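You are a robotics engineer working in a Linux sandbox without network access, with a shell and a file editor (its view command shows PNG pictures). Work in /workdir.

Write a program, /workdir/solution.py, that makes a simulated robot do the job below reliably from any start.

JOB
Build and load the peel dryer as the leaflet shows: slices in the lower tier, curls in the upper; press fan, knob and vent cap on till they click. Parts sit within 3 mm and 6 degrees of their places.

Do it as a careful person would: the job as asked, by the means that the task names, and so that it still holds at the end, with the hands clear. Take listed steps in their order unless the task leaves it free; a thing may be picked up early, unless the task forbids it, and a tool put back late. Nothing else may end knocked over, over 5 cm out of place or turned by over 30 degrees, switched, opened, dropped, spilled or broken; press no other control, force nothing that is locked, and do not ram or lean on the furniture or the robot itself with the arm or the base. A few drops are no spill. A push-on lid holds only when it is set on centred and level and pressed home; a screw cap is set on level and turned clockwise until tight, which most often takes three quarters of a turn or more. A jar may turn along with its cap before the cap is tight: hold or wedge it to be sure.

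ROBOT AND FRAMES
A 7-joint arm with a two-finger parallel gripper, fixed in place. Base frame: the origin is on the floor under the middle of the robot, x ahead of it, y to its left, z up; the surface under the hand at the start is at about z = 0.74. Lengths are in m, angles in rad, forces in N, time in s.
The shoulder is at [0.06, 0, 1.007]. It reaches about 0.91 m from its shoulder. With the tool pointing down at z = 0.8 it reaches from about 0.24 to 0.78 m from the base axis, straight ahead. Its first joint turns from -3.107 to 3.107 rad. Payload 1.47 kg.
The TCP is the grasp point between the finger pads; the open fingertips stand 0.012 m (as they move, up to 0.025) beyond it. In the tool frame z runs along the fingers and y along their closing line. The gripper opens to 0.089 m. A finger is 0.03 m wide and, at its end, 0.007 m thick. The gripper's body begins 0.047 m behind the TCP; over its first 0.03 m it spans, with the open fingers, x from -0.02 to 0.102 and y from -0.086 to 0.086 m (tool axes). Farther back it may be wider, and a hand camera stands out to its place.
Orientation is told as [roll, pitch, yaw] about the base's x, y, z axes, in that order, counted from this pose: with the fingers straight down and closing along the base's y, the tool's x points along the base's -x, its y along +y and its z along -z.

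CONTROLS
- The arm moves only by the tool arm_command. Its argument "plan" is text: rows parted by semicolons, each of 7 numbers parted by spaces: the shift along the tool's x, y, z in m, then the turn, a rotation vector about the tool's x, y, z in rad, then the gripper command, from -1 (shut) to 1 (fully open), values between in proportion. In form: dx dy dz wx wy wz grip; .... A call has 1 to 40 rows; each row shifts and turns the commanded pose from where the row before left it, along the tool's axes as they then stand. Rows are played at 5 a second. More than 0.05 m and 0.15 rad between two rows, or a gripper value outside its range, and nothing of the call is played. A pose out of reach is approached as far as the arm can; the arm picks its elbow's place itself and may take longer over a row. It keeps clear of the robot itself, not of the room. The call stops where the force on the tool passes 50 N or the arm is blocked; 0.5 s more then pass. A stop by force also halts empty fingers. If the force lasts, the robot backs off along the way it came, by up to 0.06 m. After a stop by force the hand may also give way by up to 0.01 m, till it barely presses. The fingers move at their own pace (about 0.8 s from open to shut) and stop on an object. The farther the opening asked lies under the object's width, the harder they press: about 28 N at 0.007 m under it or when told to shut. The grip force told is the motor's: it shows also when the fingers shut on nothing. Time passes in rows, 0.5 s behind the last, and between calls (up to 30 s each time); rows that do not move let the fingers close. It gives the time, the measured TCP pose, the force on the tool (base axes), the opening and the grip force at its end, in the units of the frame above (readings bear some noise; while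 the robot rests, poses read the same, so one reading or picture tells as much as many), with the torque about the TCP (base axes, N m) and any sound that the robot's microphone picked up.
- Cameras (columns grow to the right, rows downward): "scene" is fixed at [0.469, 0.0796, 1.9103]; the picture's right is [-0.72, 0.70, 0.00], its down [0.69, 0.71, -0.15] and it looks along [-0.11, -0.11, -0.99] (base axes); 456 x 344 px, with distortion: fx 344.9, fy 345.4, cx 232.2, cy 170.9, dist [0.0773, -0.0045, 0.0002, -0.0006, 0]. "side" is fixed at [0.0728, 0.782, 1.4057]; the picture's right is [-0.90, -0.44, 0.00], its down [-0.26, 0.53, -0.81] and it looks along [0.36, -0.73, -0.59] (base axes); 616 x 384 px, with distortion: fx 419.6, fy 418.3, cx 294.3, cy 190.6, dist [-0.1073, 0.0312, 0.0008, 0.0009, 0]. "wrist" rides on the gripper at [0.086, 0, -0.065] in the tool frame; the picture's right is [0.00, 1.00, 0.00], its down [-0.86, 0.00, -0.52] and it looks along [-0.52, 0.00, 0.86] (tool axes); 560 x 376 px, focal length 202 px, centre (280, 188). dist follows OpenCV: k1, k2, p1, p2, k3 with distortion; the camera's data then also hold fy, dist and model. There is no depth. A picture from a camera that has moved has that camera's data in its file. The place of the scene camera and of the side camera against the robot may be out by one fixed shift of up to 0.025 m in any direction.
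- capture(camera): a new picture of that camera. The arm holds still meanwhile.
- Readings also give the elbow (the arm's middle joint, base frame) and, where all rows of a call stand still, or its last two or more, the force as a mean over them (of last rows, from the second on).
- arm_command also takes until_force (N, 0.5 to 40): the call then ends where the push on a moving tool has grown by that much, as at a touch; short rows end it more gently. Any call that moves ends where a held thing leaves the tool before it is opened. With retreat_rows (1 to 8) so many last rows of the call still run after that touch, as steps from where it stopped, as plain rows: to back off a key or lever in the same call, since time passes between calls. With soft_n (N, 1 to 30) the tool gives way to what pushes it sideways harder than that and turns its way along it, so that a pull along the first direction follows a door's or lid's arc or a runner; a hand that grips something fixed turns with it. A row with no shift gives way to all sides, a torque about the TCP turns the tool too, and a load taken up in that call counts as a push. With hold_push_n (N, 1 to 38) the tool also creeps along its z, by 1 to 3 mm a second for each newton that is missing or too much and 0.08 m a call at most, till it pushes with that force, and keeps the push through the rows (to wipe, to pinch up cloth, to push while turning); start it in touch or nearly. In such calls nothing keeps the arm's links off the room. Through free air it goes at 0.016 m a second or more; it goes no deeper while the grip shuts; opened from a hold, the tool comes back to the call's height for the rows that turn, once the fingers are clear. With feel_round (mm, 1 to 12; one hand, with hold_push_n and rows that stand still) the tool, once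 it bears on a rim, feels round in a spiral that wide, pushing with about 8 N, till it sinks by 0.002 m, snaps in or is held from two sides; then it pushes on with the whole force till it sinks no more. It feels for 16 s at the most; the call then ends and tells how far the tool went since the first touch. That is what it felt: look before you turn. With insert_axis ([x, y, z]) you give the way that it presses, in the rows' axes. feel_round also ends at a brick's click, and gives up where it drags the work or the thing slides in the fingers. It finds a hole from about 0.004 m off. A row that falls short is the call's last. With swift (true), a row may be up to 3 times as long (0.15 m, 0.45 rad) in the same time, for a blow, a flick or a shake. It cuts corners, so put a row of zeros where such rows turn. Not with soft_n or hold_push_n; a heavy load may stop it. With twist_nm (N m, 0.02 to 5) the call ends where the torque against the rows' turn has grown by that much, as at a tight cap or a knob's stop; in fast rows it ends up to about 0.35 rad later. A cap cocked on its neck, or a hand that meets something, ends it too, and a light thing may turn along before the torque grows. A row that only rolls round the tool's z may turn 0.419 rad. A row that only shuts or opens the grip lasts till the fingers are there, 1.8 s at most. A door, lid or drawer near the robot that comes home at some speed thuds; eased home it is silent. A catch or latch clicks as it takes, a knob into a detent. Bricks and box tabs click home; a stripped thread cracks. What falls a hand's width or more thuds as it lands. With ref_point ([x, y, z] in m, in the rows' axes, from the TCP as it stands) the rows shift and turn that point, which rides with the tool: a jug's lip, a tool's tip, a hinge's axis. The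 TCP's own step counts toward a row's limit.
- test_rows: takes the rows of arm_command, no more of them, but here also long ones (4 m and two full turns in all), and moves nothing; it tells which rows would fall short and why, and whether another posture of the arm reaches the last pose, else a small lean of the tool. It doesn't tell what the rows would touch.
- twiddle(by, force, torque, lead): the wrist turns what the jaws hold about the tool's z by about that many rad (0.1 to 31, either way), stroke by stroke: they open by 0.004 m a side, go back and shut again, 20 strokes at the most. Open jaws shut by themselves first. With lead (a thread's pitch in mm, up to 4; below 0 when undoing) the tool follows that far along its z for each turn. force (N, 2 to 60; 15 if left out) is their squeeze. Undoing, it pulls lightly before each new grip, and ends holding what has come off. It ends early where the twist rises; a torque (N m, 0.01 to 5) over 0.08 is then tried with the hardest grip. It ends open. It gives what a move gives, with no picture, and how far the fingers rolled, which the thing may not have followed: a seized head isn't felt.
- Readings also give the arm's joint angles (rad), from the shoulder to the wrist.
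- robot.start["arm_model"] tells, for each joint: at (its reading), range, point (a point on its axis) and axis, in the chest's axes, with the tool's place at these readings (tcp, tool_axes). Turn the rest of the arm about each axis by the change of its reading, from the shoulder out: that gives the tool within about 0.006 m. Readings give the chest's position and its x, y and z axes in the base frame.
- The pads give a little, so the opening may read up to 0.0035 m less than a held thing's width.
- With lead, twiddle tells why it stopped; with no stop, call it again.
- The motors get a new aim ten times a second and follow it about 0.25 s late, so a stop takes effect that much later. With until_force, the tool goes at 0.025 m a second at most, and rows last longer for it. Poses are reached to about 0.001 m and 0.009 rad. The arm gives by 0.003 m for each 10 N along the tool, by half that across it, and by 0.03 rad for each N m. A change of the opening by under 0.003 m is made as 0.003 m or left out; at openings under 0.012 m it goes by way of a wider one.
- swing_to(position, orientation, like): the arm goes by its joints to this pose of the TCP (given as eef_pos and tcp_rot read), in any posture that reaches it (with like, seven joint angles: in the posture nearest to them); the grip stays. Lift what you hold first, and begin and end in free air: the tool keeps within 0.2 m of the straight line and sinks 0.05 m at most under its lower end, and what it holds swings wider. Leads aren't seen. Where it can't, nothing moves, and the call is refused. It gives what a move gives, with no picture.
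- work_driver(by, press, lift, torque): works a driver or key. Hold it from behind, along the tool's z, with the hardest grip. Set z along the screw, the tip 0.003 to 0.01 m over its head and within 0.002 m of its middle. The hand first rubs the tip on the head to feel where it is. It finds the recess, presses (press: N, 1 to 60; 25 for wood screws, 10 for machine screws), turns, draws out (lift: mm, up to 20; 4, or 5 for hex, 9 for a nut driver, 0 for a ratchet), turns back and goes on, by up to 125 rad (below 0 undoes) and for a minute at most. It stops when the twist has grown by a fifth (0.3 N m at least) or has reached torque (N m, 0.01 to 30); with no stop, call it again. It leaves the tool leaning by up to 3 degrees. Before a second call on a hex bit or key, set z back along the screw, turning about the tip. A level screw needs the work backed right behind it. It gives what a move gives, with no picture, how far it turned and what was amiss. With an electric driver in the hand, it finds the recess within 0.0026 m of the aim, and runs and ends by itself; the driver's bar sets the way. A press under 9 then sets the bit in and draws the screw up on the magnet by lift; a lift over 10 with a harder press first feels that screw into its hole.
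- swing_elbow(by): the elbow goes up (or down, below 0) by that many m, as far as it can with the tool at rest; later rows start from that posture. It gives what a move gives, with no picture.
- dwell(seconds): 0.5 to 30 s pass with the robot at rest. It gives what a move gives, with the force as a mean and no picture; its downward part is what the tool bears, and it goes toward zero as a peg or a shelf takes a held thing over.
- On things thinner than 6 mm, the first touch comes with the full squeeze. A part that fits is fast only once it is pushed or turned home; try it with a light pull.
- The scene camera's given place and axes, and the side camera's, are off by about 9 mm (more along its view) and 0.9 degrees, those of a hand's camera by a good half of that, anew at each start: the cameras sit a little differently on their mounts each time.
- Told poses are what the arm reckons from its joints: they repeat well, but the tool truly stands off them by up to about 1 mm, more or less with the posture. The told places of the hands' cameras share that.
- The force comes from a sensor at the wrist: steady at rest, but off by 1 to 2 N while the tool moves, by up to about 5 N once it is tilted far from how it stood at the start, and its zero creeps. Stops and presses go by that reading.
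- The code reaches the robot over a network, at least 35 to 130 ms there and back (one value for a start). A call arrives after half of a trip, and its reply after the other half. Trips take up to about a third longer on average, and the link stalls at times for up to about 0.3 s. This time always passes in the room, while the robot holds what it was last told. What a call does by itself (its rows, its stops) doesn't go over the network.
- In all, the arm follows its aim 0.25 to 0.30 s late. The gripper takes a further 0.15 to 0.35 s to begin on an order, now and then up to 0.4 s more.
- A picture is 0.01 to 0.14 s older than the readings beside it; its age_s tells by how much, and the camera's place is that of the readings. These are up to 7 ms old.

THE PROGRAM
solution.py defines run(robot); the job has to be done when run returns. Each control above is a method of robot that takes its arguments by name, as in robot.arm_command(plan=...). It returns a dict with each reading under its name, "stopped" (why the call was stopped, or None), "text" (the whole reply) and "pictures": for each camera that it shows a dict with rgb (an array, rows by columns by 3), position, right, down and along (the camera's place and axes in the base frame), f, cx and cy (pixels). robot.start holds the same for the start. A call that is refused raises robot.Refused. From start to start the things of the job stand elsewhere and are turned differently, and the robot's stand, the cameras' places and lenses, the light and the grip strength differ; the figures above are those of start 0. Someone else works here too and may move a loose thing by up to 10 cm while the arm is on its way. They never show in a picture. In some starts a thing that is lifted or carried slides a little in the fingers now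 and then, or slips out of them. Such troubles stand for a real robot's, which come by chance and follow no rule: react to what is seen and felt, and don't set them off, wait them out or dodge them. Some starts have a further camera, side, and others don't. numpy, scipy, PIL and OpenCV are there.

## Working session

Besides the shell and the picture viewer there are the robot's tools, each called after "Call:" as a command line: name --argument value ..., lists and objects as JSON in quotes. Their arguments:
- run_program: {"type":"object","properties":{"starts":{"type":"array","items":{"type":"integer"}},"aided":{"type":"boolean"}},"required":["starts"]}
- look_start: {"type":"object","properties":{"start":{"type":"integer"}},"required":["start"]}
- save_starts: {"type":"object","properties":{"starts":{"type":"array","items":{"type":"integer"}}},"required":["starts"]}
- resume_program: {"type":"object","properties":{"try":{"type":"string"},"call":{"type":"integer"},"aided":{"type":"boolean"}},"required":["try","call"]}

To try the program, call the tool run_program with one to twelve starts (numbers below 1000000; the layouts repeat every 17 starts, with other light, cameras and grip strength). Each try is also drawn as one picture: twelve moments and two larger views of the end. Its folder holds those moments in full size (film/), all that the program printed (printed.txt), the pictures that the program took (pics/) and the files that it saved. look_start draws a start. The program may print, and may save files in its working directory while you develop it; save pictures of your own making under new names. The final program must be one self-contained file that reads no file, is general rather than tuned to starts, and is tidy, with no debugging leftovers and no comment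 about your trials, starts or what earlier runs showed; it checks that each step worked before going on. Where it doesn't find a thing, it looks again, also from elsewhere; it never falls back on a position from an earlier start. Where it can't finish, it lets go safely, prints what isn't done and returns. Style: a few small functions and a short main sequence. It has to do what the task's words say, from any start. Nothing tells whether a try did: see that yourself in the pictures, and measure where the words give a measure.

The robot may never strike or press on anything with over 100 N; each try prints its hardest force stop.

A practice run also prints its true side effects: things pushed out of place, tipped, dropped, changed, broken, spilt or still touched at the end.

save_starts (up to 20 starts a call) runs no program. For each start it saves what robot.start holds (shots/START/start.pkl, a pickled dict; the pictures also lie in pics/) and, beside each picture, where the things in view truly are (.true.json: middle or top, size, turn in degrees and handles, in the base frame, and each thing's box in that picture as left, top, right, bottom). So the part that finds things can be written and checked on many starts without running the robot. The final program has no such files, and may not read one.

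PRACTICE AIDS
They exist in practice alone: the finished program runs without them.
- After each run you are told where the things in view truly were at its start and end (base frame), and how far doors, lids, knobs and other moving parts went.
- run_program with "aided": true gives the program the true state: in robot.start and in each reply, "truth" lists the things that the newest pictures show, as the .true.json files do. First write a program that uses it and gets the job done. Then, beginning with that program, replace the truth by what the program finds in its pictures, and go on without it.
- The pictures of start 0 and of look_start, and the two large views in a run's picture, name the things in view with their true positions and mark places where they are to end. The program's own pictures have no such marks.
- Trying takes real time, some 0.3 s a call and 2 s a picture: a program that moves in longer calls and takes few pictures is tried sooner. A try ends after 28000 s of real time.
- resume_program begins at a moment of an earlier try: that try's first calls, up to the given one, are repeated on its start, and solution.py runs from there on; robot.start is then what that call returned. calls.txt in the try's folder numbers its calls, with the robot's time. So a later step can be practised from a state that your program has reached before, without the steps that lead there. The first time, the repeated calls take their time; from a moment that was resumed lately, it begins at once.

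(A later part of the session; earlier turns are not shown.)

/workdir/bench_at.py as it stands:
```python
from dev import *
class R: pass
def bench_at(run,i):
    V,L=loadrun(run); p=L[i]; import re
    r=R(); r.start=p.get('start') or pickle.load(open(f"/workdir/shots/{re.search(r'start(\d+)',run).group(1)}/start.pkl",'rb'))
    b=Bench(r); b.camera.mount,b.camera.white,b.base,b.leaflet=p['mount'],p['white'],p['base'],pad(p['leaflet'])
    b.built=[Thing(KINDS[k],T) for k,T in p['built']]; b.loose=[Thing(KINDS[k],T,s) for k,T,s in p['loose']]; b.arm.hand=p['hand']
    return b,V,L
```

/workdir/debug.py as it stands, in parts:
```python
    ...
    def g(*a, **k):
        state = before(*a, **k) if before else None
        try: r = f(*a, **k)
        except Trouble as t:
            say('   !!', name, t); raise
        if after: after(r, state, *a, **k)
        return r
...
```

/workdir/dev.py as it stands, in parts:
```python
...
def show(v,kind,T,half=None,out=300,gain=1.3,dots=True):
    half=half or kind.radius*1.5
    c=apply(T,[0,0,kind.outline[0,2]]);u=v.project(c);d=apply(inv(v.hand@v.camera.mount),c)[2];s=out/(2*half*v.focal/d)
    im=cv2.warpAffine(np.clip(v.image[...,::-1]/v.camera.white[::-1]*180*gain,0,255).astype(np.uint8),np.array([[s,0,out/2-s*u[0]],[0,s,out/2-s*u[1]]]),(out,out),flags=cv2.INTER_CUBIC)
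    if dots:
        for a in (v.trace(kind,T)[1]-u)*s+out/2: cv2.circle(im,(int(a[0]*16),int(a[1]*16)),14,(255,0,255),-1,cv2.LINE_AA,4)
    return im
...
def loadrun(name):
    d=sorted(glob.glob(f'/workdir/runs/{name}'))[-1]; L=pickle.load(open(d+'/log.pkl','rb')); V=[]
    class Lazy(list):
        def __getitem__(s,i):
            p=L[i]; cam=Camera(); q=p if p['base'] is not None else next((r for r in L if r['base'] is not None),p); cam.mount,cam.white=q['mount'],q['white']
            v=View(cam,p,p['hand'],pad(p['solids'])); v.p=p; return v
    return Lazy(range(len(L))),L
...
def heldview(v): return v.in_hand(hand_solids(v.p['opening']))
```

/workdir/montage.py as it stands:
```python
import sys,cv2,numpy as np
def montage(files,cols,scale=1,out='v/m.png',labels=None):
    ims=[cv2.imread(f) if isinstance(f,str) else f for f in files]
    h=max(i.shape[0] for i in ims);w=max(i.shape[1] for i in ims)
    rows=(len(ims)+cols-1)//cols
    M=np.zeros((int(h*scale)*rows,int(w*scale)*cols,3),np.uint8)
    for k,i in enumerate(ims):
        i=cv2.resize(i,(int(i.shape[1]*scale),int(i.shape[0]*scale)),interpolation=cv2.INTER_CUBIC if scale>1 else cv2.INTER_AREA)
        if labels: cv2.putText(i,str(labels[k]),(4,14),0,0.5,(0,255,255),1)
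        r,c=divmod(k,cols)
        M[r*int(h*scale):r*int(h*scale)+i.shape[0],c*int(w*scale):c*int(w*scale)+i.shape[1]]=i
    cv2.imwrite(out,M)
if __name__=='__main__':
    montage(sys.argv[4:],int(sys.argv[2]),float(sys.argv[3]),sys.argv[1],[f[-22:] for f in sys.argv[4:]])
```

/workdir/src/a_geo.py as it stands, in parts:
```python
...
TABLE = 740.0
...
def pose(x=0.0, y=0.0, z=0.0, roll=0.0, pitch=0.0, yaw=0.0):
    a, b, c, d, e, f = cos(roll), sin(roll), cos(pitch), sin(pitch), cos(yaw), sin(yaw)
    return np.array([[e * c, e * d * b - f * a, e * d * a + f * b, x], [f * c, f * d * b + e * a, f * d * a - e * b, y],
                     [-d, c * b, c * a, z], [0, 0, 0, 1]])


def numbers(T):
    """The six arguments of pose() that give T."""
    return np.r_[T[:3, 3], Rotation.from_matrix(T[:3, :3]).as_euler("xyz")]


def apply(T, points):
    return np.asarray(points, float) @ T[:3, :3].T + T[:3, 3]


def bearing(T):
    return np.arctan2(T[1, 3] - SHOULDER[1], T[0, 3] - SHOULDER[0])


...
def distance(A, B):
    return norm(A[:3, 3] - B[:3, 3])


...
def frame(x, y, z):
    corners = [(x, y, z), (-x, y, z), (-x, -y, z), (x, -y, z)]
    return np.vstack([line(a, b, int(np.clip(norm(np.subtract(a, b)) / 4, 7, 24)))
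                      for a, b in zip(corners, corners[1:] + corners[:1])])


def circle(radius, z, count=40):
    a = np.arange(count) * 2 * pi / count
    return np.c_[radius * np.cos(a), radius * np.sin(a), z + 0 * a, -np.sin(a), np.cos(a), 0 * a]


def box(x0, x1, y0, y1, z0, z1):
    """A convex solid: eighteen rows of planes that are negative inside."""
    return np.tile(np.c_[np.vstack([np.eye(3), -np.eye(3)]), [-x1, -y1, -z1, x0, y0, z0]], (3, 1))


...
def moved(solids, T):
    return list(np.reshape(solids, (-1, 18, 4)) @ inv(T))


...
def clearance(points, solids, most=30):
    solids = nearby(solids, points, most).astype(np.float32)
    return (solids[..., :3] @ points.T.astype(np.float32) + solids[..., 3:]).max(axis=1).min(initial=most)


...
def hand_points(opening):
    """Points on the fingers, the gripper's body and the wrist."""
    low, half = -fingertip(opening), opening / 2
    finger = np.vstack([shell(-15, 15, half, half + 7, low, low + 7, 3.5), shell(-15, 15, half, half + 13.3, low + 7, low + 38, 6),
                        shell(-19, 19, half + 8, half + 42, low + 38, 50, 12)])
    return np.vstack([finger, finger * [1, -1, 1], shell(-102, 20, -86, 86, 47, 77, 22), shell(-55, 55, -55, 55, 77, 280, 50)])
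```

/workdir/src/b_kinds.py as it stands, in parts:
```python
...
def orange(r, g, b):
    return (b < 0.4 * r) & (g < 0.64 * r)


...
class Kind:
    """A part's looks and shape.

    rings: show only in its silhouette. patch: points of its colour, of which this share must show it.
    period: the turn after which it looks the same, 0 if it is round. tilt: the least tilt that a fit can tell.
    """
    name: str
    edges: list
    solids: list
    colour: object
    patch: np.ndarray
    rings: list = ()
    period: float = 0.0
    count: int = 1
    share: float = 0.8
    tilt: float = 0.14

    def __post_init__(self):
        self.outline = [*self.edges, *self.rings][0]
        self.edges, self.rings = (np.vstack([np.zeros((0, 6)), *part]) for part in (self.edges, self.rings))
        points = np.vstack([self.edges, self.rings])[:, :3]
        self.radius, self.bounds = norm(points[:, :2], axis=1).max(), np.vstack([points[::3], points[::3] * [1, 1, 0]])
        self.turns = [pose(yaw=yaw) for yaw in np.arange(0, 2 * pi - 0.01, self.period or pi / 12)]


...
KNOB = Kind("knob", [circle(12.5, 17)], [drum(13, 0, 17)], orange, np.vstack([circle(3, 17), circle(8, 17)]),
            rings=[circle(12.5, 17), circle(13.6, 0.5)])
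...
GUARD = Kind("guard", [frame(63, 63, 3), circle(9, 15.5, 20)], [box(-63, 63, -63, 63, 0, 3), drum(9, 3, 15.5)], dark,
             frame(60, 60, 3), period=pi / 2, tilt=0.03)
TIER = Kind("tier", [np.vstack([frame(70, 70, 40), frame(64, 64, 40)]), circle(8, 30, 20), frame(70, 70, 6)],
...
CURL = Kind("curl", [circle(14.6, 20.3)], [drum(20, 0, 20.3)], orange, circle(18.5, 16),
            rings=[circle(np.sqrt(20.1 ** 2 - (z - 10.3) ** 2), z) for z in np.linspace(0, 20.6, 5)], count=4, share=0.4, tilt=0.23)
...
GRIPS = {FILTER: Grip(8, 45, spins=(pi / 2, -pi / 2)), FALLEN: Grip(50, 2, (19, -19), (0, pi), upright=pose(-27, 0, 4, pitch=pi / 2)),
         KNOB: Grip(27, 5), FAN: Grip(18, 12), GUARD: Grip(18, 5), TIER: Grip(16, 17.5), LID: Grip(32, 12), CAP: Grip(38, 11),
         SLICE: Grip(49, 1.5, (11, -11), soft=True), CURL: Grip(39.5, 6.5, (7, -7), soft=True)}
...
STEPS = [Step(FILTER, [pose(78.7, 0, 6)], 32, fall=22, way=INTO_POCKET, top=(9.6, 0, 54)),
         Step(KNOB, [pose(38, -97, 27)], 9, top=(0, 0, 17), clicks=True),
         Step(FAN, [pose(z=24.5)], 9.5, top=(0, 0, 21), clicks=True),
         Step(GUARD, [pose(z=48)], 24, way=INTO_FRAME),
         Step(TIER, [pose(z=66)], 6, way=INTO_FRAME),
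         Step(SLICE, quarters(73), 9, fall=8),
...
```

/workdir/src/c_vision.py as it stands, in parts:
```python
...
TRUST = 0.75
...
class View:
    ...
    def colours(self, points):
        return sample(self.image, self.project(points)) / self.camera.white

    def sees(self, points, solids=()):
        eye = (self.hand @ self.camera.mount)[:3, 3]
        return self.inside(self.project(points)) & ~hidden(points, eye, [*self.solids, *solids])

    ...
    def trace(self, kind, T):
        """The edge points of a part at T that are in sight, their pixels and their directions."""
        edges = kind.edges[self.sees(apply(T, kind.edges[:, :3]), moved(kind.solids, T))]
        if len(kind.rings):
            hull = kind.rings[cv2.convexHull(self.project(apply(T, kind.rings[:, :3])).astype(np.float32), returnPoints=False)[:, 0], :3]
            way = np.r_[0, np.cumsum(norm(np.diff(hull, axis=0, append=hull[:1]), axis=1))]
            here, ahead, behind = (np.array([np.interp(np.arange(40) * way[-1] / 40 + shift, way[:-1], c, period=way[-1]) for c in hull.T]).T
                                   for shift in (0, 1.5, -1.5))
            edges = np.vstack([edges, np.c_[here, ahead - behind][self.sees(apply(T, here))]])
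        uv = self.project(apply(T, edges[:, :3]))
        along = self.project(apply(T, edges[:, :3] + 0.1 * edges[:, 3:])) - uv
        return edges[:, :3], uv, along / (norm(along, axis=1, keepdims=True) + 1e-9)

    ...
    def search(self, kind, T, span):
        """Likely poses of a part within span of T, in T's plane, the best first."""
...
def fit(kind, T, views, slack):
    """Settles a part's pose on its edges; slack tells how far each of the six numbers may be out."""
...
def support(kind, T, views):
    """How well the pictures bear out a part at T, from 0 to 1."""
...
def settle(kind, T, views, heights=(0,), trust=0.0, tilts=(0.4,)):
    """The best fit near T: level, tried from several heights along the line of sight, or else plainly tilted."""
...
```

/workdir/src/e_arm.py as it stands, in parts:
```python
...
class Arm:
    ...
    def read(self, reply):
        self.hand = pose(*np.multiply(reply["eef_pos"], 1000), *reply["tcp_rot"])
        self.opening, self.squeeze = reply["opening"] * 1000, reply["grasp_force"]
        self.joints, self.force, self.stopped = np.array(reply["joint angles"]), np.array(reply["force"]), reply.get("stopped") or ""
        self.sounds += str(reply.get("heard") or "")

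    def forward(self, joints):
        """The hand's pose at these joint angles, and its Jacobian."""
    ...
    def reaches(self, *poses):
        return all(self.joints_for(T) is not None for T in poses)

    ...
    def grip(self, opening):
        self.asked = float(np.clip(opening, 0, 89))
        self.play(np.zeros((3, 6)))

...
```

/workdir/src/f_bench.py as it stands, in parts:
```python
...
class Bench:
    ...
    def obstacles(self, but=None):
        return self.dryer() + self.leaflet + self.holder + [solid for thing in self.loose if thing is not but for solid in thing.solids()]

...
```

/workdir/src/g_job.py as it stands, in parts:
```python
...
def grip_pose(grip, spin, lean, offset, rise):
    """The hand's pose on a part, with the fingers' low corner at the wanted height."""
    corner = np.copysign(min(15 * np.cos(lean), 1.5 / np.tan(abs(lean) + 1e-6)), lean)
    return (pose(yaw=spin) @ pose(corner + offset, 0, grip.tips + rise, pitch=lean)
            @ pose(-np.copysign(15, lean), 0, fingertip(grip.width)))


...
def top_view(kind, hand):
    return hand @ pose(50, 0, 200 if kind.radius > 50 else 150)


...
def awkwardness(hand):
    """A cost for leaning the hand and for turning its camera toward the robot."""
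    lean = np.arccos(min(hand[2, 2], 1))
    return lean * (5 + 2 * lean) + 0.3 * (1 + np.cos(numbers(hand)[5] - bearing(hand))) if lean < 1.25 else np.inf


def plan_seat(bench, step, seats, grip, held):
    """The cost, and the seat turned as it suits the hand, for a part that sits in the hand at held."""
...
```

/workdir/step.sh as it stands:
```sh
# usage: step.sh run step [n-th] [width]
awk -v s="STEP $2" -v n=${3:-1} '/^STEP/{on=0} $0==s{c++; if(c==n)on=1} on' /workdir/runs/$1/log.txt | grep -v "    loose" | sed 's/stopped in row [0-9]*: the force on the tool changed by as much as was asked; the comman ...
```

View /workdir/v/m.png

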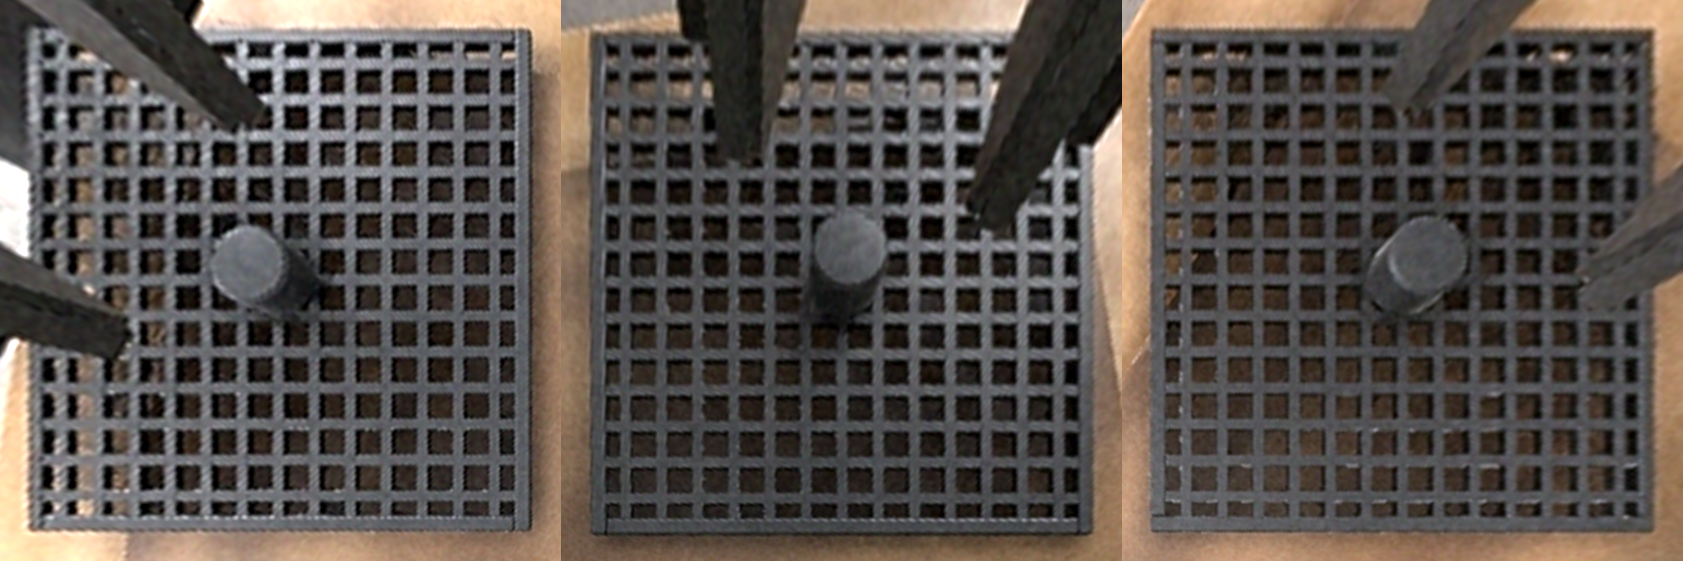

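```bash
cd /workdir && cat > t5.py <<'E'
from dev import *
import re
def mk(z,half,cs):
    holes=np.array([[x+half*np.cos(a),y+half*np.sin(a),z,-np.sin(a),np.cos(a),0] for x in cs for y in cs for a in np.arange(4)*pi/2])
    return Kind("guard",[frame(63,63,3),circle(9,15.5,20),holes],GUARD.solids,dark,frame(60,60,3),period=pi/2,tilt=.03)
G2=mk(2.7,3.15,np.array([-49.5,-31.5,-13.5,13.5,31.5,49.5]))
class B: pass
for n in range(100,112):
    run=f'029_start{n}'; V,L=loadrun(run); txt=open(f'runs/{run}/log.txt').read()
    seg=txt[txt.index('STEP guard'):txt.index('STEP tier')]; ids=list(map(int,re.findall(r'pic (\d+)',seg)))
    T=[T for k,T,s in L[ids[0]]['loose'] if k=='guard'][0]; far=[V[i] for i in range(6)]
    out=[n]
    for K in (GUARD,G2):
        t=settle(K,T,far,(0,-8,7)); t2=settle(K,T,[V[ids[0]]],trust=TRUST); t3=settle(K,T,[V[ids[0]],V[ids[1]]],(0,-4,4),TRUST)
        o=[round(t.score,2),round(t2.score,2),round(t3.score,2),(t3.pose-t.pose)[:3,3].round(1).tolist()]
        for i in [i for i in ids[:5] if L[i]['held']][:3]:
            was=inv(L[ids[1]]['hand']@pose(z=-45))@t3.pose
            was=L[ids[2]]['held'][1]
            F=fit(K,was,[heldview(V[i])],[2,2,3,.05,.05,.1]); o.append((numbers(inv(was)@F)[:5]*[1,1,1,57,57]).round(1).tolist()+[round(support(K,F,[heldview(V[i])]),2)])
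        print(n,str(o).replace('np.float32','').replace('np.float64','').replace(' ',''))
V,L=loadrun('029_start104')
for z in (48,56,64,69,72):
    print(z,[round(settle(K,L[28]['base']@pose(z=z),[V[27],V[28]],(0,),TRUST).score,2) for K in (GUARD,G2)])
E
python t5.py; for n in 106 110; do grep -m1 "loose" runs/029_start$n/log.txt | tr ')' '\n' | grep knob; sh step.sh 029_start$n knob | head -14; done
```

```text
100 [(0.81),(0.77),(0.78),[-0.2,-0.6,0.6],[0.6,0.2,0.5,0.3,0.0,(0.54)],[-0.9,1.1,1.1,0.2,-0.4,(0.63)],[-1.3,0.7,2.0,0.8,1.1,(0.73)]]
100 [(0.55),(0.8),(0.82),[-0.0,-0.4,1.3],[0.6,0.6,1.0,0.0,0.3,(0.56)],[0.3,0.8,1.2,0.2,0.4,(0.68)],[0.5,0.6,1.0,0.5,1.1,(0.78)]]
101 [(0.79),(0.78),(0.78),[-0.3,-0.9,1.5],[0.3,0.7,0.1,-0.2,0.4,(0.6)],[0.4,0.6,-0.1,-0.3,0.6,(0.58)],[-0.7,0.2,1.3,-0.3,0.5,(0.74)]]
101 [(0.52),(0.83),(0.86),[0.1,-0.7,2.0],[-0.0,0.6,0.3,-0.2,-0.0,(0.68)],[-0.0,0.7,0.3,0.0,0.1,(0.69)],[-0.1,0.2,1.3,-0.3,1.3,(0.74)]]
102 [(0.83),(0.75),(0.74),[-0.4,-0.3,1.3],[-0.1,-0.3,0.2,0.0,-0.9,(0.6)],[0.3,1.1,-0.0,0.0,-0.4,(0.64)],[-0.1,-0.3,0.5,-0.1,-0.8,(0.62)]]
102 [(0.64),(0.86),(0.85),[-0.2,-0.3,2.2],[0.4,-0.8,0.1,0.1,-0.2,(0.7)],[0.5,-0.8,0.2,0.0,-0.2,(0.69)],[0.5,-0.2,0.5,0.5,-0.3,(0.71)]]
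103 [(0.85),(0.82),(0.79),[-0.0,-0.8,0.7],[0.6,0.8,0.3,-0.1,1.1,(0.69)],[-0.1,0.9,1.2,0.1,1.4,(0.62)],[0.4,0.5,1.8,-0.8,-0.1,(0.81)]]
103 [(0.63),(0.83),(0.83),[0.2,-0.4,1.2],[0.1,0.6,0.2,-0.2,0.3,(0.69)],[-0.1,0.6,0.3,-0.2,0.3,(0.7)],[-0.1,0.5,0.4,0.2,0.2,(0.82)]]
104 [(0.84),(0.8),(0.79),[-0.3,-0.4,1.2]]
104 [(0.63),(0.83),(0.83),[-0.4,-0.4,1.8]]
105 [(0.77),(0.72),(0.72),[-0.8,-0.9,0.8],[0.8,-0.8,0.9,1.3,-0.2,(0.58)],[0.8,0.4,0.3,-0.9,0.4,(0.62)],[1.1,1.0,1.1,-1.2,0.2,(0.76)]]
105 [(0.54),(0.83),(0.83),[-0.1,-0.8,1.4],[0.3,-0.2,0.8,0.1,0.2,(0.67)],[0.2,-0.2,0.8,0.1,0.2,(0.65)],[1.1,-0.0,1.7,0.5,0.1,(0.81)]]
106 [(0.81),(0.73),(0.74),[-0.4,-0.9,0.8],[0.4,0.1,0.3,-0.2,1.0,(0.59)],[0.2,0.1,0.2,-0.1,0.8,(0.69)],[0.3,0.3,1.1,-0.2,-0.2,(0.62)]]
106 [(0.6),(0.81),(0.83),[-0.1,-0.4,1.5],[-0.2,0.0,0.2,-0.2,0.3,(0.7)],[-0.2,0.0,0.2,-0.1,0.1,(0.74)],[-0.2,0.2,0.8,-0.4,-0.7,(0.71)]]
107 [(0.66),(0.79),(0.77),[0.4,-0.4,1.0],[0.1,-0.0,-2.4,-0.6,-2.8,(0.31)],[1.3,-0.6,-1.3,-0.2,-1.1,(0.43)],[2.4,0.0,1.6,-1.3,-2.0,(0.57)]]
107 [(0.42),(0.87),(0.87),[0.2,-0.5,1.6],[-0.1,-0.2,-1.2,-1.2,-1.2,(0.16)],[1.1,-0.3,-1.1,-1.2,-0.6,(0.43)],[1.6,0.4,-0.1,-0.5,-1.5,(0.47)]]
108 [(0.75),(0.67),(0.69),[-0.3,-0.1,0.4],[0.1,0.0,-0.2,0.1,0.3,(0.59)],[0.2,-0.0,-0.1,0.2,0.3,(0.63)],[0.4,-0.0,-0.0,-0.0,-0.1,(0.69)]]
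108 [(0.53),(0.72),(0.77),[-0.6,0.0,0.9],[-0.8,0.1,0.0,0.0,-0.2,(0.66)],[-0.6,0.1,0.3,-0.1,0.1,(0.69)],[-1.0,0.2,-0.0,-0.3,-0.2,(0.74)]]
109 [(0.71),(0.82),(0.79),[0.4,-0.5,0.0],[-0.4,-0.3,-0.0,-0.2,-0.0,(0.6)],[-0.4,0.0,-0.2,-0.7,-0.1,(0.66)],[1.4,0.7,1.1,-0.1,-0.4,(0.74)]]
109 [(0.48),(0.81),(0.83),[0.2,-0.6,0.4],[-0.5,-0.6,0.2,0.1,0.0,(0.62)],[-0.4,-0.5,0.3,0.2,-0.1,(0.58)],[1.4,-0.5,1.9,1.3,0.3,(0.66)]]
110 [(0.8),(0.8),(0.77),[-0.2,0.1,0.6],[0.4,0.3,-0.2,-0.2,0.4,(0.67)],[0.4,0.4,-0.3,-0.2,0.5,(0.66)],[0.4,0.7,0.8,0.1,1.5,(0.61)]]
110 [(0.64),(0.87),(0.87),[-0.2,0.1,0.8],[-0.0,-0.1,0.0,-0.1,-0.2,(0.7)],[0.0,-0.0,0.1,0.0,-0.2,(0.7)],[-0.1,0.2,0.8,0.1,0.7,(0.65)]]
111 [(0.8),(0.73),(0.75),[-0.3,0.1,1.2],[0.2,0.6,-0.1,-0.8,0.2,(0.57)],[-0.1,0.4,-0.3,-0.8,0.0,(0.7)],[1.3,1.1,3.2,-0.5,0.2,(0.71)]]
111 [(0.56),(0.83),(0.84),[0.2,-0.0,2.3],[0.3,0.3,0.9,0.1,-0.3,(0.6)],[0.1,0.2,0.6,0.2,-0.0,(0.65)],[1.5,1.0,2.8,-0.0,-1.2,(0.75)]]
48 [np.float64(0.65), np.float64(0.27)]
56 [np.float64(0.65), np.float64(0.17)]
64 [np.float64(0.62), np.float64(0.32)]
69 [np.float64(0.61), np.float64(0.31)]
72 [np.float64(0.62), np.float64(0.31)]
, ('knob', 753, 196, 749, 42, 0.66
STEP knob
  take call 87
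    grip plan [-3.9,0.1,31.8,-7.5,22.4,133.4] part [744.9,198.9,746.4,3.9,13.8,4.3] cpu 0.6
    pic 14 call 90 t 178.5 [692.0,245.9,917.3,0.0,10.0,139.3]
      grip 43 -> 43.2 0.2
    grip plan [-7.5,-8.0,29.2,-30.1,11.0,125.5] part [744.8,195.0,746.9,-18.7,23.4,3.5] cpu 0.2
    pic 15 call 94 t 184.2 [743.7,202.3,821.7,0.0,10.0,138.4]
   !! plan_grip there is no way to grip the knob
   !! take there is no way to grip the knob
  recover call 94
  let_go call 94
      grip 47.2 -> 47.1 0.1
    pic 16 call 100 t 194.1 [391.2,316.0,917.4,-0.2,11.4,-141.0]
    pic 17 call 103 t 196.5 [457.0,369.9,887.7,-0.2,11.4,-141.0]
, ('knob', 901, 205, 740, 0, 0.71
STEP knob
  take call 97
   !! plan_grip there is no way to grip the knob
    pic 14 call 100 t 187.0 [431.5,87.1,1087.0,0.1,-0.2,-168.7]
    pic 15 call 103 t 190.1 [591.7,185.0,1087.3,0.0,35.0,-162.7]
    pic 16 call 106 t 192.8 [392.3,370.6,1087.1,-0.2,35.0,-136.6]
    pic 17 call 109 t 195.2 [218.4,580.3,1087.2,-0.1,35.0,-110.6]
    pic 18 call 112 t 198.1 [111.2,425.8,1086.9,0.2,-0.1,-104.6]
   !! plan_grip there is no way to grip the knob
    pic 19 call 115 t 231.9 [437.0,-50.5,1087.1,0.0,0.1,173.5]
    pic 20 call 118 t 234.8 [619.4,-6.7,1087.1,0.0,34.7,179.3]
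    pic 21 call 121 t 237.5 [487.8,231.7,1087.2,0.0,34.8,-154.8]
    pic 22 call 124 t 240.8 [388.5,482.9,1086.8,-0.2,34.8,-128.8]
    pic 23 call 127 t 244.5 [237.6,370.7,1087.2,0.0,0.2,-122.8]
```

```bash
cd /workdir && python - <<'E'
p='src/b_kinds.py'; s=open(p).read()
s=s.replace('''    rings: show only in its silhouette. patch:''','''    rings: show only in its silhouette. fine: edges that show only from near by. patch:''')
s=s.replace('''    rings: list = ()
''','''    rings: list = ()
    fine: list = ()
''')
s=s.replace("self.edges, self.rings = (np.vstack([np.zeros((0, 6)), *part]) for part in (self.edges, self.rings))","self.edges, self.rings, self.fine = (np.vstack([np.zeros((0, 6)), *part]) for part in (self.edges, self.rings, self.fine))")
s=s.replace('''             frame(60, 60, 3), period=pi / 2, tilt=0.03)''','''             frame(60, 60, 3), fine=[circle(3.15, 2.7, 4) + [x, y, 0, 0, 0, 0] for x, y in product((-49.5, -31.5, -13.5, 13.5, 31.5, 49.5), repeat=2)],
             period=pi / 2, tilt=0.03)''')
open(p,'w').write(s)
p='src/c_vision.py'; s=open(p).read()
s=s.replace('''        edges = kind.edges[self.sees(apply(T, kind.edges[:, :3]), moved(kind.solids, T))]
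''','''        edges = np.vstack([kind.edges, kind.fine]) if distance(T, self.hand) < 270 else kind.edges
        edges = edges[self.sees(apply(T, edges[:, :3]), moved(kind.solids, T))]
''')
open(p,'w').write(s)
E
cat > t5.py <<'E'
from bench_at import *
b,V,L=bench_at('029_start106',15)
knob=[t for t in b.loose if t.kind is KNOB][0]
views=[V[14],V[15]]
t=settle(KNOB,knob.pose,views,(0,-4,4),TRUST,(.35,.7)); print(numbers(t.pose)*[1,1,1,57,57,57],t.score)
ims=[show(v,KNOB,t.pose,half=60,out=500) for v in views]
def why(b,knob,leans):
    step=STEPS[1]; grip=GRIPS[KNOB]; at=knob.pose
    floor = box(-2000, 2000, -2000, 2000, 0, TABLE - 8 if at[2, 2] > 0.99 else apply(at, KNOB.bounds)[:, 2].min() - 1)
    for lean in leans:
        o=[]
        for spin in grip.spins:
            T=at@grip_pose(grip,spin,radians(lean),0,0)
            if awkwardness(T)>1e3: continue
            way=[T, T @ pose(z=20), T @ pose(z=45), pose(z=50) @ T, pose(z=90) @ T,top_view(KNOB,T)]
            ok=''.join('01'[b.arm.reaches(x)] for x in way)
            if '1' in ok: o.append((round(np.degrees(spin)),ok,round(float(clearance(apply(T,hand_points(43)),b.obstacles(but=knob))),1),round(float(clearance(apply(T,hand_points(43)),[floor])),1)))
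        print(lean,o[:7],plan_seat(b,step,step.seats,grip,inv(grip_pose(grip,0,radians(lean),0,0)))[0])
knob.pose=t.pose; why(b,knob,(0,20,37,-20))
b,V,L=bench_at('029_start110',14)
knob=[t for t in b.loose if t.kind is KNOB][0]; why(b,knob,(37,44,50,56,62,68))
ims.append(show(V[15],KNOB,knob.pose,half=150,out=500))
montage(ims,3,1,'v/m.png')
print(b.arm.model['range'])
E
python t5.py
```

```text
[744.60093878 194.71479416 748.53677095 -19.47807203  24.07439283   3.19984383] 0.6464382631096268
0 [] 0.4193213829142673
20 [] inf
37 [(150, '000001', -26.1, 0.3), (165, '111111', -19.3, 2.5), (180, '111111', -14.2, 5.5), (195, '111111', -16.4, 9.0), (210, '111111', -22.9, 12.8), (225, '111101', -11.3, 12.4)] inf
-20 [] 3.4090728037772413
37 [(150, '000001', 30.0, 14.1), (165, '000001', 30.0, 14.1), (180, '001001', 30.0, 14.1), (195, '001000', 29.7, 14.1), (210, '001001', 24.8, 14.1), (225, '000001', 23.9, 14.1), (240, '000001', 30.0, 14.1)] inf
44 [(150, '000001', 22.4, 14.0), (165, '001001', 22.4, 14.0), (180, '011110', 22.4, 14.0), (195, '100110', 22.4, 14.0), (210, '011010', 19.5, 14.0), (225, '001001', 23.9, 14.0), (240, '000001', 29.5, 14.0)] 5.484980357198515
50 [(150, '000001', 11.8, 13.9), (165, '011001', 11.8, 13.9), (180, '000110', 11.8, 13.9), (210, '110111', 14.4, 13.9), (225, '011001', 19.3, 13.9), (240, '000001', 30.0, 13.9)] 6.358901308273845
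56 [(150, '000001', 0.8, 13.8), (165, '011111', 0.8, 13.8), (180, '000001', 0.8, 13.8), (210, '000001', 12.2, 13.8), (225, '011111', 13.0, 13.8), (240, '000001', 29.9, 13.8)] 7.277363468917534
62 [(150, '000001', -0.5, 13.7), (165, '011111', -0.5, 13.7), (180, '000001', -0.5, 13.7), (210, '011001', 6.3, 13.7), (225, '011111', 11.1, 13.7), (240, '000001', 30.0, 13.7)] 8.283082832219044
68 [(150, '001001', 10.5, 13.6), (165, '111111', -6.1, 13.6), (180, '111001', 2.7, 13.6), (210, '111111', -3.4, 13.6), (225, '011111', 12.8, 13.6), (240, '000001', 27.3, 13.6)] 9.290789745390702
[[-3.05433  3.05433]
 [-2.02458  2.05949]
 [-3.05433  3.05433]
 [-0.05236  3.15905]
 [-3.05433  3.05433]
 [-1.65806  3.10669]
 [-3.05433  3.05433]]
```

View /workdir/v/m.png

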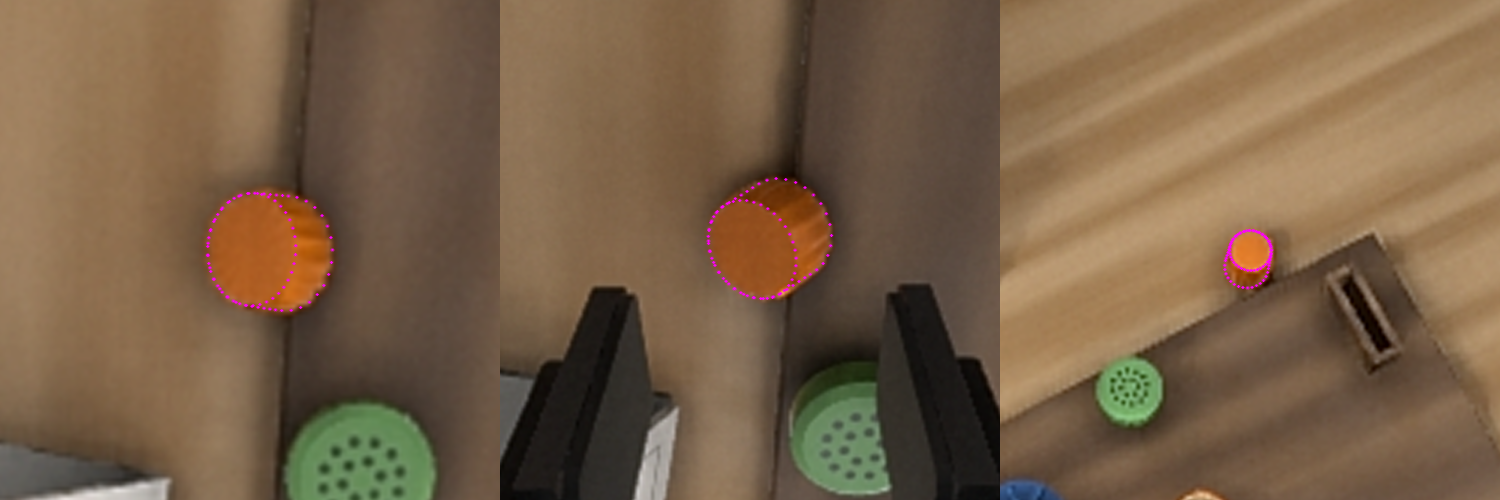

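```bash
cd /workdir && cat > t5.py <<'E'
from bench_at import *
b,V,L=bench_at('029_start110',14)
knob=[t for t in b.loose if t.kind is KNOB][0]; grip=GRIPS[KNOB]
def ik(arm,T):
    joints = np.array([bearing(T), 0.3, 0, 2.0, 0, 0.9, (bearing(T) - np.arctan2(-T[0, 1], T[1, 1])) % (2 * pi) - pi])
    for n in range(60):
        at, J = arm.forward(joints)
        miss = np.r_[(T - at)[:3, 3] / 1000, cv2.Rodrigues(T[:3, :3] @ at[:3, :3].T)[0][:, 0]]
        if np.abs(miss).max() < 1e-4: return n,joints.round(2).tolist()
        J[:, 2] = 0
        step = np.linalg.solve(J.T @ J + 1e-4 * np.eye(7), J.T @ miss)
        joints = joints + step * min(1, 0.5 / np.abs(step).max())
for lean in (37,40,44,47,50):
  for spin in (180,195,210):
    T=knob.pose@grip_pose(grip,radians(spin),radians(lean),0,0)
    print(lean,spin,[ik(b.arm,x) for x in (T,T@pose(z=45),top_view(KNOB,T))])
E
python t5.py; sh step.sh 018_start8 knob | head -12
```

```text
37 180 [None, (5, [0.27, 1.22, 0.0, 0.84, -0.35, 0.48, 0.53]), (4, [0.28, 0.7, 0.0, 1.58, -0.64, 0.28, 0.85])]
37 195 [None, (5, [0.24, 1.19, 0.0, 0.91, 0.04, 0.39, -0.05]), (4, [0.24, 0.68, 0.0, 1.67, 0.09, 0.14, -0.1])]
37 210 [None, (5, [0.2, 1.23, 0.0, 0.81, 0.39, 0.51, -0.61]), (4, [0.18, 0.71, 0.0, 1.55, 0.68, 0.32, -0.93])]
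40 180 [None, (5, [0.26, 1.18, 0.0, 0.95, -0.47, 0.38, 0.64]), (5, [0.27, 0.7, 0.0, 1.62, -0.87, 0.22, 1.06])]
40 195 [None, (5, [0.24, 1.15, 0.0, 1.02, 0.05, 0.27, -0.07]), (4, [0.25, 0.68, 0.0, 1.74, 0.18, 0.03, -0.19])]
40 210 [None, (5, [0.21, 1.18, 0.0, 0.92, 0.52, 0.41, -0.72]), (5, [0.19, 0.71, 0.0, 1.59, 0.9, 0.27, -1.14])]
44 180 [(7, [0.26, 1.46, 0.0, 0.56, -0.46, 0.41, 0.61]), (5, [0.25, 1.14, 0.0, 1.03, -0.69, 0.27, 0.85]), (6, [0.25, 0.7, 0.0, 1.63, -1.25, 0.18, 1.43])]
44 195 [(6, [0.24, 1.41, 0.0, 0.68, 0.05, 0.28, -0.07]), (5, [0.24, 1.12, 0.0, 1.13, 0.1, 0.12, -0.11]), None]
44 210 [(7, [0.21, 1.49, 0.0, 0.49, 0.49, 0.46, -0.68]), (5, [0.22, 1.15, 0.0, 1.01, 0.73, 0.31, -0.93]), (5, [0.21, 0.71, 0.0, 1.61, 1.24, 0.23, -1.46])]
47 180 [(6, [0.24, 1.41, 0.0, 0.67, -0.62, 0.31, 0.77]), (6, [0.23, 1.13, 0.0, 1.07, -0.9, 0.22, 1.05]), (6, [0.25, 0.71, 0.0, 1.62, -1.54, 0.18, 1.71])]
47 195 [(6, [0.24, 1.38, 0.0, 0.78, 0.08, 0.16, -0.09]), (6, [0.26, 1.12, 0.0, 1.18, 0.2, 0.02, -0.2]), (5, [0.2, 0.71, 0.0, 1.85, -0.18, -0.24, 0.14])]
47 210 [(6, [0.23, 1.42, 0.0, 0.64, 0.67, 0.35, -0.84]), (5, [0.24, 1.14, 0.0, 1.05, 0.94, 0.26, -1.12]), (6, [0.2, 0.71, 0.0, 1.62, 1.49, 0.23, -1.71])]
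50 180 [(7, [0.23, 1.39, 0.0, 0.72, -0.81, 0.24, 0.95]), (6, [0.22, 1.13, 0.0, 1.07, -1.15, 0.18, 1.29]), (7, [0.26, 0.72, 0.0, 1.62, -1.81, 0.2, 1.98])]
50 195 [(7, [0.25, 1.37, 0.0, 0.84, 0.14, 0.06, -0.15]), (55, [0.3, 1.13, 0.0, 1.18, 0.6, -0.05, -0.57]), (5, [0.21, 0.73, 0.0, 1.89, -0.11, -0.35, 0.07])]
50 210 [(7, [0.24, 1.4, 0.0, 0.7, 0.85, 0.29, -1.02]), (6, [0.24, 1.13, 0.0, 1.06, 1.16, 0.23, -1.33]), (6, [0.2, 0.72, 0.0, 1.62, 1.73, 0.25, -1.95])]
STEP knob
  take call 161
    grip plan [-10.6,0.0,32.4,0.0,50.0,180.0] part [902.4,206.4,741.2,-0.0,0.0,0.0] cpu 1.6
    pic 25 call 163 t 312.6 [744.1,206.4,831.8,0.2,50.2,-180.0]
      grip 43 -> 43.2 0.0
    grip plan [-10.6,0.0,32.4,0.0,50.0,180.0] part [902.3,208.0,741.1,0.0,0.0,0.0] cpu 1.6
    pic 26 call 168 t 321.3 [857.3,207.9,801.6,0.1,49.9,-179.9]
    grip plan [-10.6,0.0,32.4,0.0,50.0,180.0] part [902.2,208.0,741.1,0.0,-0.0,0.0] cpu 1.2
      move (2.5,) 5N True left [0.5,-0.1,-2.3] F [-0.9,-1.3,2.3]
      grip 19 -> 27.2 27.5
  seat_part call 173
    pic 27 call 177 t 340.3 [495.3,243.8,858.4,-0.1,50.3,-126.4]
```

```bash
cd /workdir && cat > hunts.py <<'E'
from bench_at import *
import re,ast,os
def hunts(pattern):
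    out=[]
    for d in sorted(glob.glob(f'/workdir/runs/{pattern}')):
        step=None; pics=[]; first=False
        for l in open(d+'/log.txt'):
            if l.startswith('STEP'): step=l.split()[1]
            if 'DROP row' in l or 'slipped out' in l: first=True
            m=re.match(r'\s+pic (\d+)',l)
            if m: pics.append(int(m.group(1)))
            if l.strip().startswith('hunt') and first:
                first=False; spot=ast.literal_eval(re.search(r'hunt (\[.*?\])',l).group(1))
                out.append(dict(run=os.path.basename(d),step=step,pics=pics[-3:],spot=spot,true=ast.literal_eval(l.split('TRUE')[1].strip()),found=l.split(']',1)[1].split('TRUE')[0].strip()))
    return out
if __name__=='__main__':
    H=hunts('028_*'); ims=[]; lab=[]; cur=None
    for h in sorted(H,key=lambda h:h['step']):
        if h['step'] not in('knob','fan','cap','curl'): continue
        if h['step']!='knob' and not any(t[1] and 50<t[1]<175 or t[1]==180 and h['step']!='curl' for t in h['true']): continue
        V,L=loadrun(h['run']); 
        if h['step']=='knob':
            b,_,_=bench_at(h['run'],h['pics'][0]); best=None
            ax=np.arange(-110,110,2.); g=np.dstack([*np.meshgrid(ax+h['spot'][0],ax+h['spot'][1]),np.full((len(ax),)*2,757.)])
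            m=sum(orange(*np.moveaxis(V[i].colours(g),-1,0)).astype(np.float32) for i in h['pics'])
            for t in b.loose:
                if t.kind is CURL: m[norm(g[...,:2]-t.pose[:2,3],axis=-1)<30]=0
            m=cv2.blur(m,(11,11)); c=g[np.unravel_index(m.argmax(),m.shape)]
        else: c=[t[0] for t in h['true'] if t[1] and t[1]>50][0]
        for i in h['pics'][:2]:
            ims.append(show(V[i],KNOB,pose(*c)@pose(z=-17),half=38,out=170,dots=False)); lab.append(h['run'][9:]+' '+str([t[1] for t in h['true'] if t[1] and t[1]>50]))
    montage(ims,10,1,'v/m.png',lab)
E
python hunts.py
```

```text
(no output)
```

View /workdir/v/m.png

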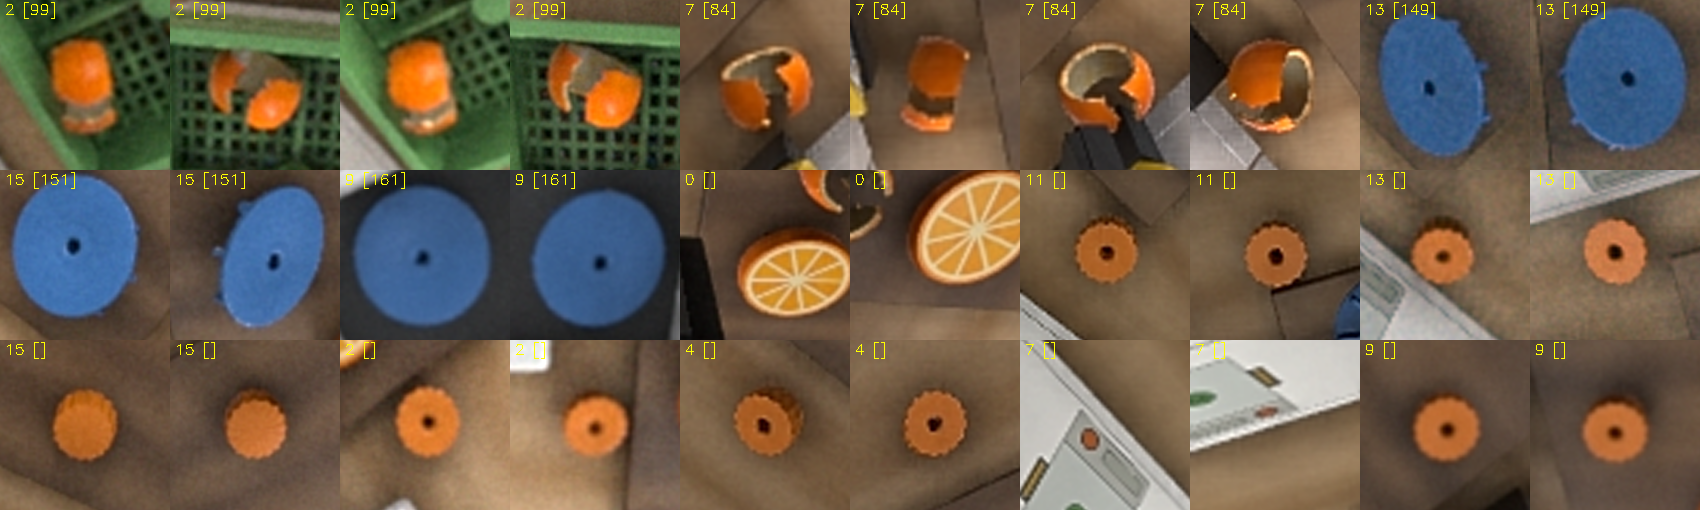

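```bash
cd /workdir && grep -n -B8 -A12 "no clear way" runs/029_start107/log.txt | grep -v "loose\|move" | cut -c1-170 | head -40; sh step.sh 029_start107 guard | sed -n 8,24p; echo; grep -n -B22 -A26 "not clearly seen" runs/029_start109/log.txt | grep -v "loose" | cut -c1-170 | head -64
```

```text
130-      grip 34 -> 33.9 0.0
131-    grip plan [-2.0, -0.5, 41.2, -0.0, 30.0, -165.0] part [817.8, 288.0, 740.5, 0.0, -0.0, -0.0] cpu 1.3
132-    pic 21 call 146 t 260.3 [794.1, 281.7, 820.3, 0.0, 29.8, -164.9]
133-    grip plan [-2.0, -0.5, 41.2, 0.0, 30.0, -165.0] part [818.1, 287.6, 740.5, 0.0, 0.0, -0.0] cpu 0.6
135-      grip 10 -> 17.9 18.5
136-  seat_part call 150
137:   !! travel no clear way
138:   !! seat_part no clear way
139-  recover call 152
140-      drift [-0.6, 0.2, 0.1] [0.03, 0.0, -0.05, 0.0, 0.08, -0.01, -0.04]
142-      heard None stopped stopped in row 18: the force on the tool changed by as much as was asked; the commanded pose now lies on the row's line, as far along as the 
144-  let_go call 157
145-      grip 27 -> 26.9 0.1
146-    pic 22 call 163 t 315.7 [783.1, 274.0, 874.4, -15.2, -8.4, 81.7]
147-    pic 23 call 166 t 319.9 [782.9, 274.2, 874.6, -0.2, 17.2, -159.2]
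148-    pic 24 call 169 t 324.3 [782.9, 274.1, 874.9, 14.9, -8.4, -40.1]
149-    hunt [819.1, 287.6, 750.5] [('fan', [819.0, 287.6, 740.1, 0.0, -0.0, -0.0], 0.86)] TRUE [([819.0, 288.0, 750.0], 0)]
150-    pic 25 call 173 t 330.0 [349.6, 312.0, 914.5, 0.0, 11.3, -132.8]
    grip plan [0.0,-0.0,30.0,0.0,0.0,-165.0] part [175.5,373.3,749.1,0.0,0.0,31.9] cpu 0.0
      move (2.5,) 5N True left [0.0,0.1,-0.2] F [-0.2,0.8,0.6]
      grip 10 -> 17.6 18.1
  seat_part call 230
      drift [0.1,0.2,-0.3] [0.24,-0.0,-0.24,0.0,0.0,0.0,0.0]
    pic 33 call 234 t 436.2 [368.6,322.1,898.9,0.3,0.0,-118.7]
    held [-0.6,-0.1,2.7] [-0.1,0.7,-4.6] 0.66 open 17.6 17.7 true [0.8,-1.3,-0.9]
    track base [-0.1,-0.2,-0.2,-0.0,0.0,-0.0] 0.82
      move (5,) 4N True left [-0.8,-0.7,0.1] F [-0.3,0.1,0.2]
    pic 34 call 237 t 439.9 [382.6,349.4,860.8,0.9,-0.1,-121.2]
    held [0.1,-0.1,0.1] [-0.1,-0.0,-0.0] 0.65 open 17.6 18.2 true [1.2,-1.4,-0.8]
    track base [0.1,0.0,-0.2,-0.0,0.0,0.1] 0.81
      move (1,) 12N True left [-0.5,-0.4,0.1] F [-0.3,0.4,-0.1]
      move (1,) 12N True left [0.4,-0.2,0.9] F [0.1,0.4,0.1]
      move (1,) 12N True left [0.2,-0.4,0.2] F [-0.5,0.6,0.0]
      move (1,) 12N True left [0.3,0.2,1.3] F [-0.6,1.0,0.0]
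      move (1,) 12N True left [-0.1,0.0,0.6] F [-0.4,0.6,0.0]

355-    lower 0 True [-0.6, 0.5, 8.3, -0.1, 0.2, -0.3]
356-  let_go call 364
357-      grip 53.5 -> 53.8 0.1
358-    pic 60 call 370 t 648.3 [402.6, 358.9, 962.9, 0.0, 11.5, -133.8]
359-    pic 61 call 373 t 650.5 [461.7, 420.1, 932.4, 0.0, 11.5, -133.8]
360-    track tier [-0.4, -0.1, -0.2, 0.0, 0.0, -0.1] 0.79
362-STEP tier
363-  take call 373
364-    grip plan [0.0, -0.0, 42.5, -0.1, 0.1, -75.0] part [75.1, 566.2, 748.1, -0.1, -0.1, -21.3] cpu 0.1
365-    pic 62 call 376 t 654.9 [69.4, 516.5, 990.2, 0.1, 0.2, -96.3]
367-      grip 32 -> 31.7 0.2
368-    grip plan [1.4, 1.3, 44.7, -0.1, 10.0, -135.0] part [75.1, 566.2, 748.1, -0.1, -0.1, -21.3] cpu 0.9
369-    pic 63 call 380 t 661.9 [70.1, 563.5, 837.0, 0.0, 10.1, -156.2]
370-    grip plan [1.4, 1.4, 44.7, 0.0, 10.0, -135.0] part [75.0, 566.0, 747.7, -0.0, 0.0, -21.3] cpu 0.2
371-      move (2.5,) {'until_force': 5} True left [0.0, 0.2, -0.9] F [-0.7, -0.2, 0.4]
372-      grip 8 -> 16.0 22.2
373-  seat_part call 384
374-      drift [0.4, 0.8, -0.2] [0.13, -0.0, -0.13, 0.01, 0.02, -0.01, -0.01]
375-    pic 64 call 388 t 681.1 [409.7, 392.6, 959.6, -0.1, 10.0, -175.1]
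376-    held [0.0, -0.3, -0.0] [0.1, 0.5, 0.0] 0.46 open 16.0 21.8 true [-0.2, -0.8, 0.9]
377:   !! track the dryer is not clearly seen
378:   !! seat_part the dryer is not clearly seen
379-  recover call 388
380-      drift [0.8, -0.7, 0.0] [-0.02, 0.0, 0.03, -0.0, -0.02, 0.01, 0.01]
381-      move (3,) {'until_force': 4} True left [0.0, 0.1, 0.3] F [-0.5, -0.5, -0.6]
382-      heard None stopped stopped in row 15: the force on the tool changed by as much as was asked; the commanded pose now lies on the row's line, as far along as the 
383-      move (0.8,) {'until_force': 3} False left [0.0, -0.7, -4.8] F [-0.8, -0.7, 0.5]
384-  let_go call 394
385-      grip 25 -> 25.3 0.0
386-    pic 65 call 400 t 705.8 [75.5, 566.2, 887.5, 0.1, 0.0, 148.4]
387-    pic 66 call 403 t 710.0 [75.3, 566.5, 887.5, 0.2, 0.0, -91.4]
388-    pic 67 call 406 t 714.2 [76.1, 566.5, 887.7, 0.2, 0.0, 28.7]
389-    hunt [75.3, 566.4, 757.6] [('tier', [75.7, 566.7, 747.8, -0.0, 0.0, -21.5], 0.83)] TRUE [([76.0, 567.0, 768.0], 0)]
390-    pic 68 call 409 t 721.5 [402.5, 359.2, 989.6, -0.1, 11.3, -133.6]
391-    pic 69 call 412 t 723.7 [461.7, 419.8, 959.6, 0.2, 11.4, -133.5]
393-  take call 412
394-    grip plan [1.4, 1.4, 44.7, -0.0, 10.0, -135.0] part [75.7, 566.7, 747.8, -0.0, 0.0, -21.5] cpu 1.2
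395-    pic 70 call 415 t 728.9 [0.4, 534.0, 980.8, -0.1, 9.8, -156.2]
397-      grip 32 -> 32.0 0.0
398-    grip plan [-0.0, -0.0, 42.5, 0.0, 0.0, -90.0] part [75.7, 566.7, 747.8, -0.0, 0.0, -21.5] cpu 0.0
399-    pic 71 call 419 t 734.4 [75.7, 566.4, 835.2, 0.2, 0.1, -111.4]
400-    pic 72 call 422 t 738.4 [74.7, 566.7, 912.9, 0.0, 0.1, 148.0]
401-    pic 73 call 425 t 742.6 [75.5, 566.1, 912.8, 0.1, 0.0, -91.7]
402-    pic 74 call 428 t 746.8 [75.3, 565.9, 912.9, 0.1, 0.0, 28.8]
403-    hunt [75.2, 566.2, 783.1] [('tier', [98.2, 511.4, 747.9, 0.1, 0.0, -20.6], 0.82)] TRUE [([98.0, 512.0, 768.0], 0)]
404-   !! take the tier is not where it seemed
```

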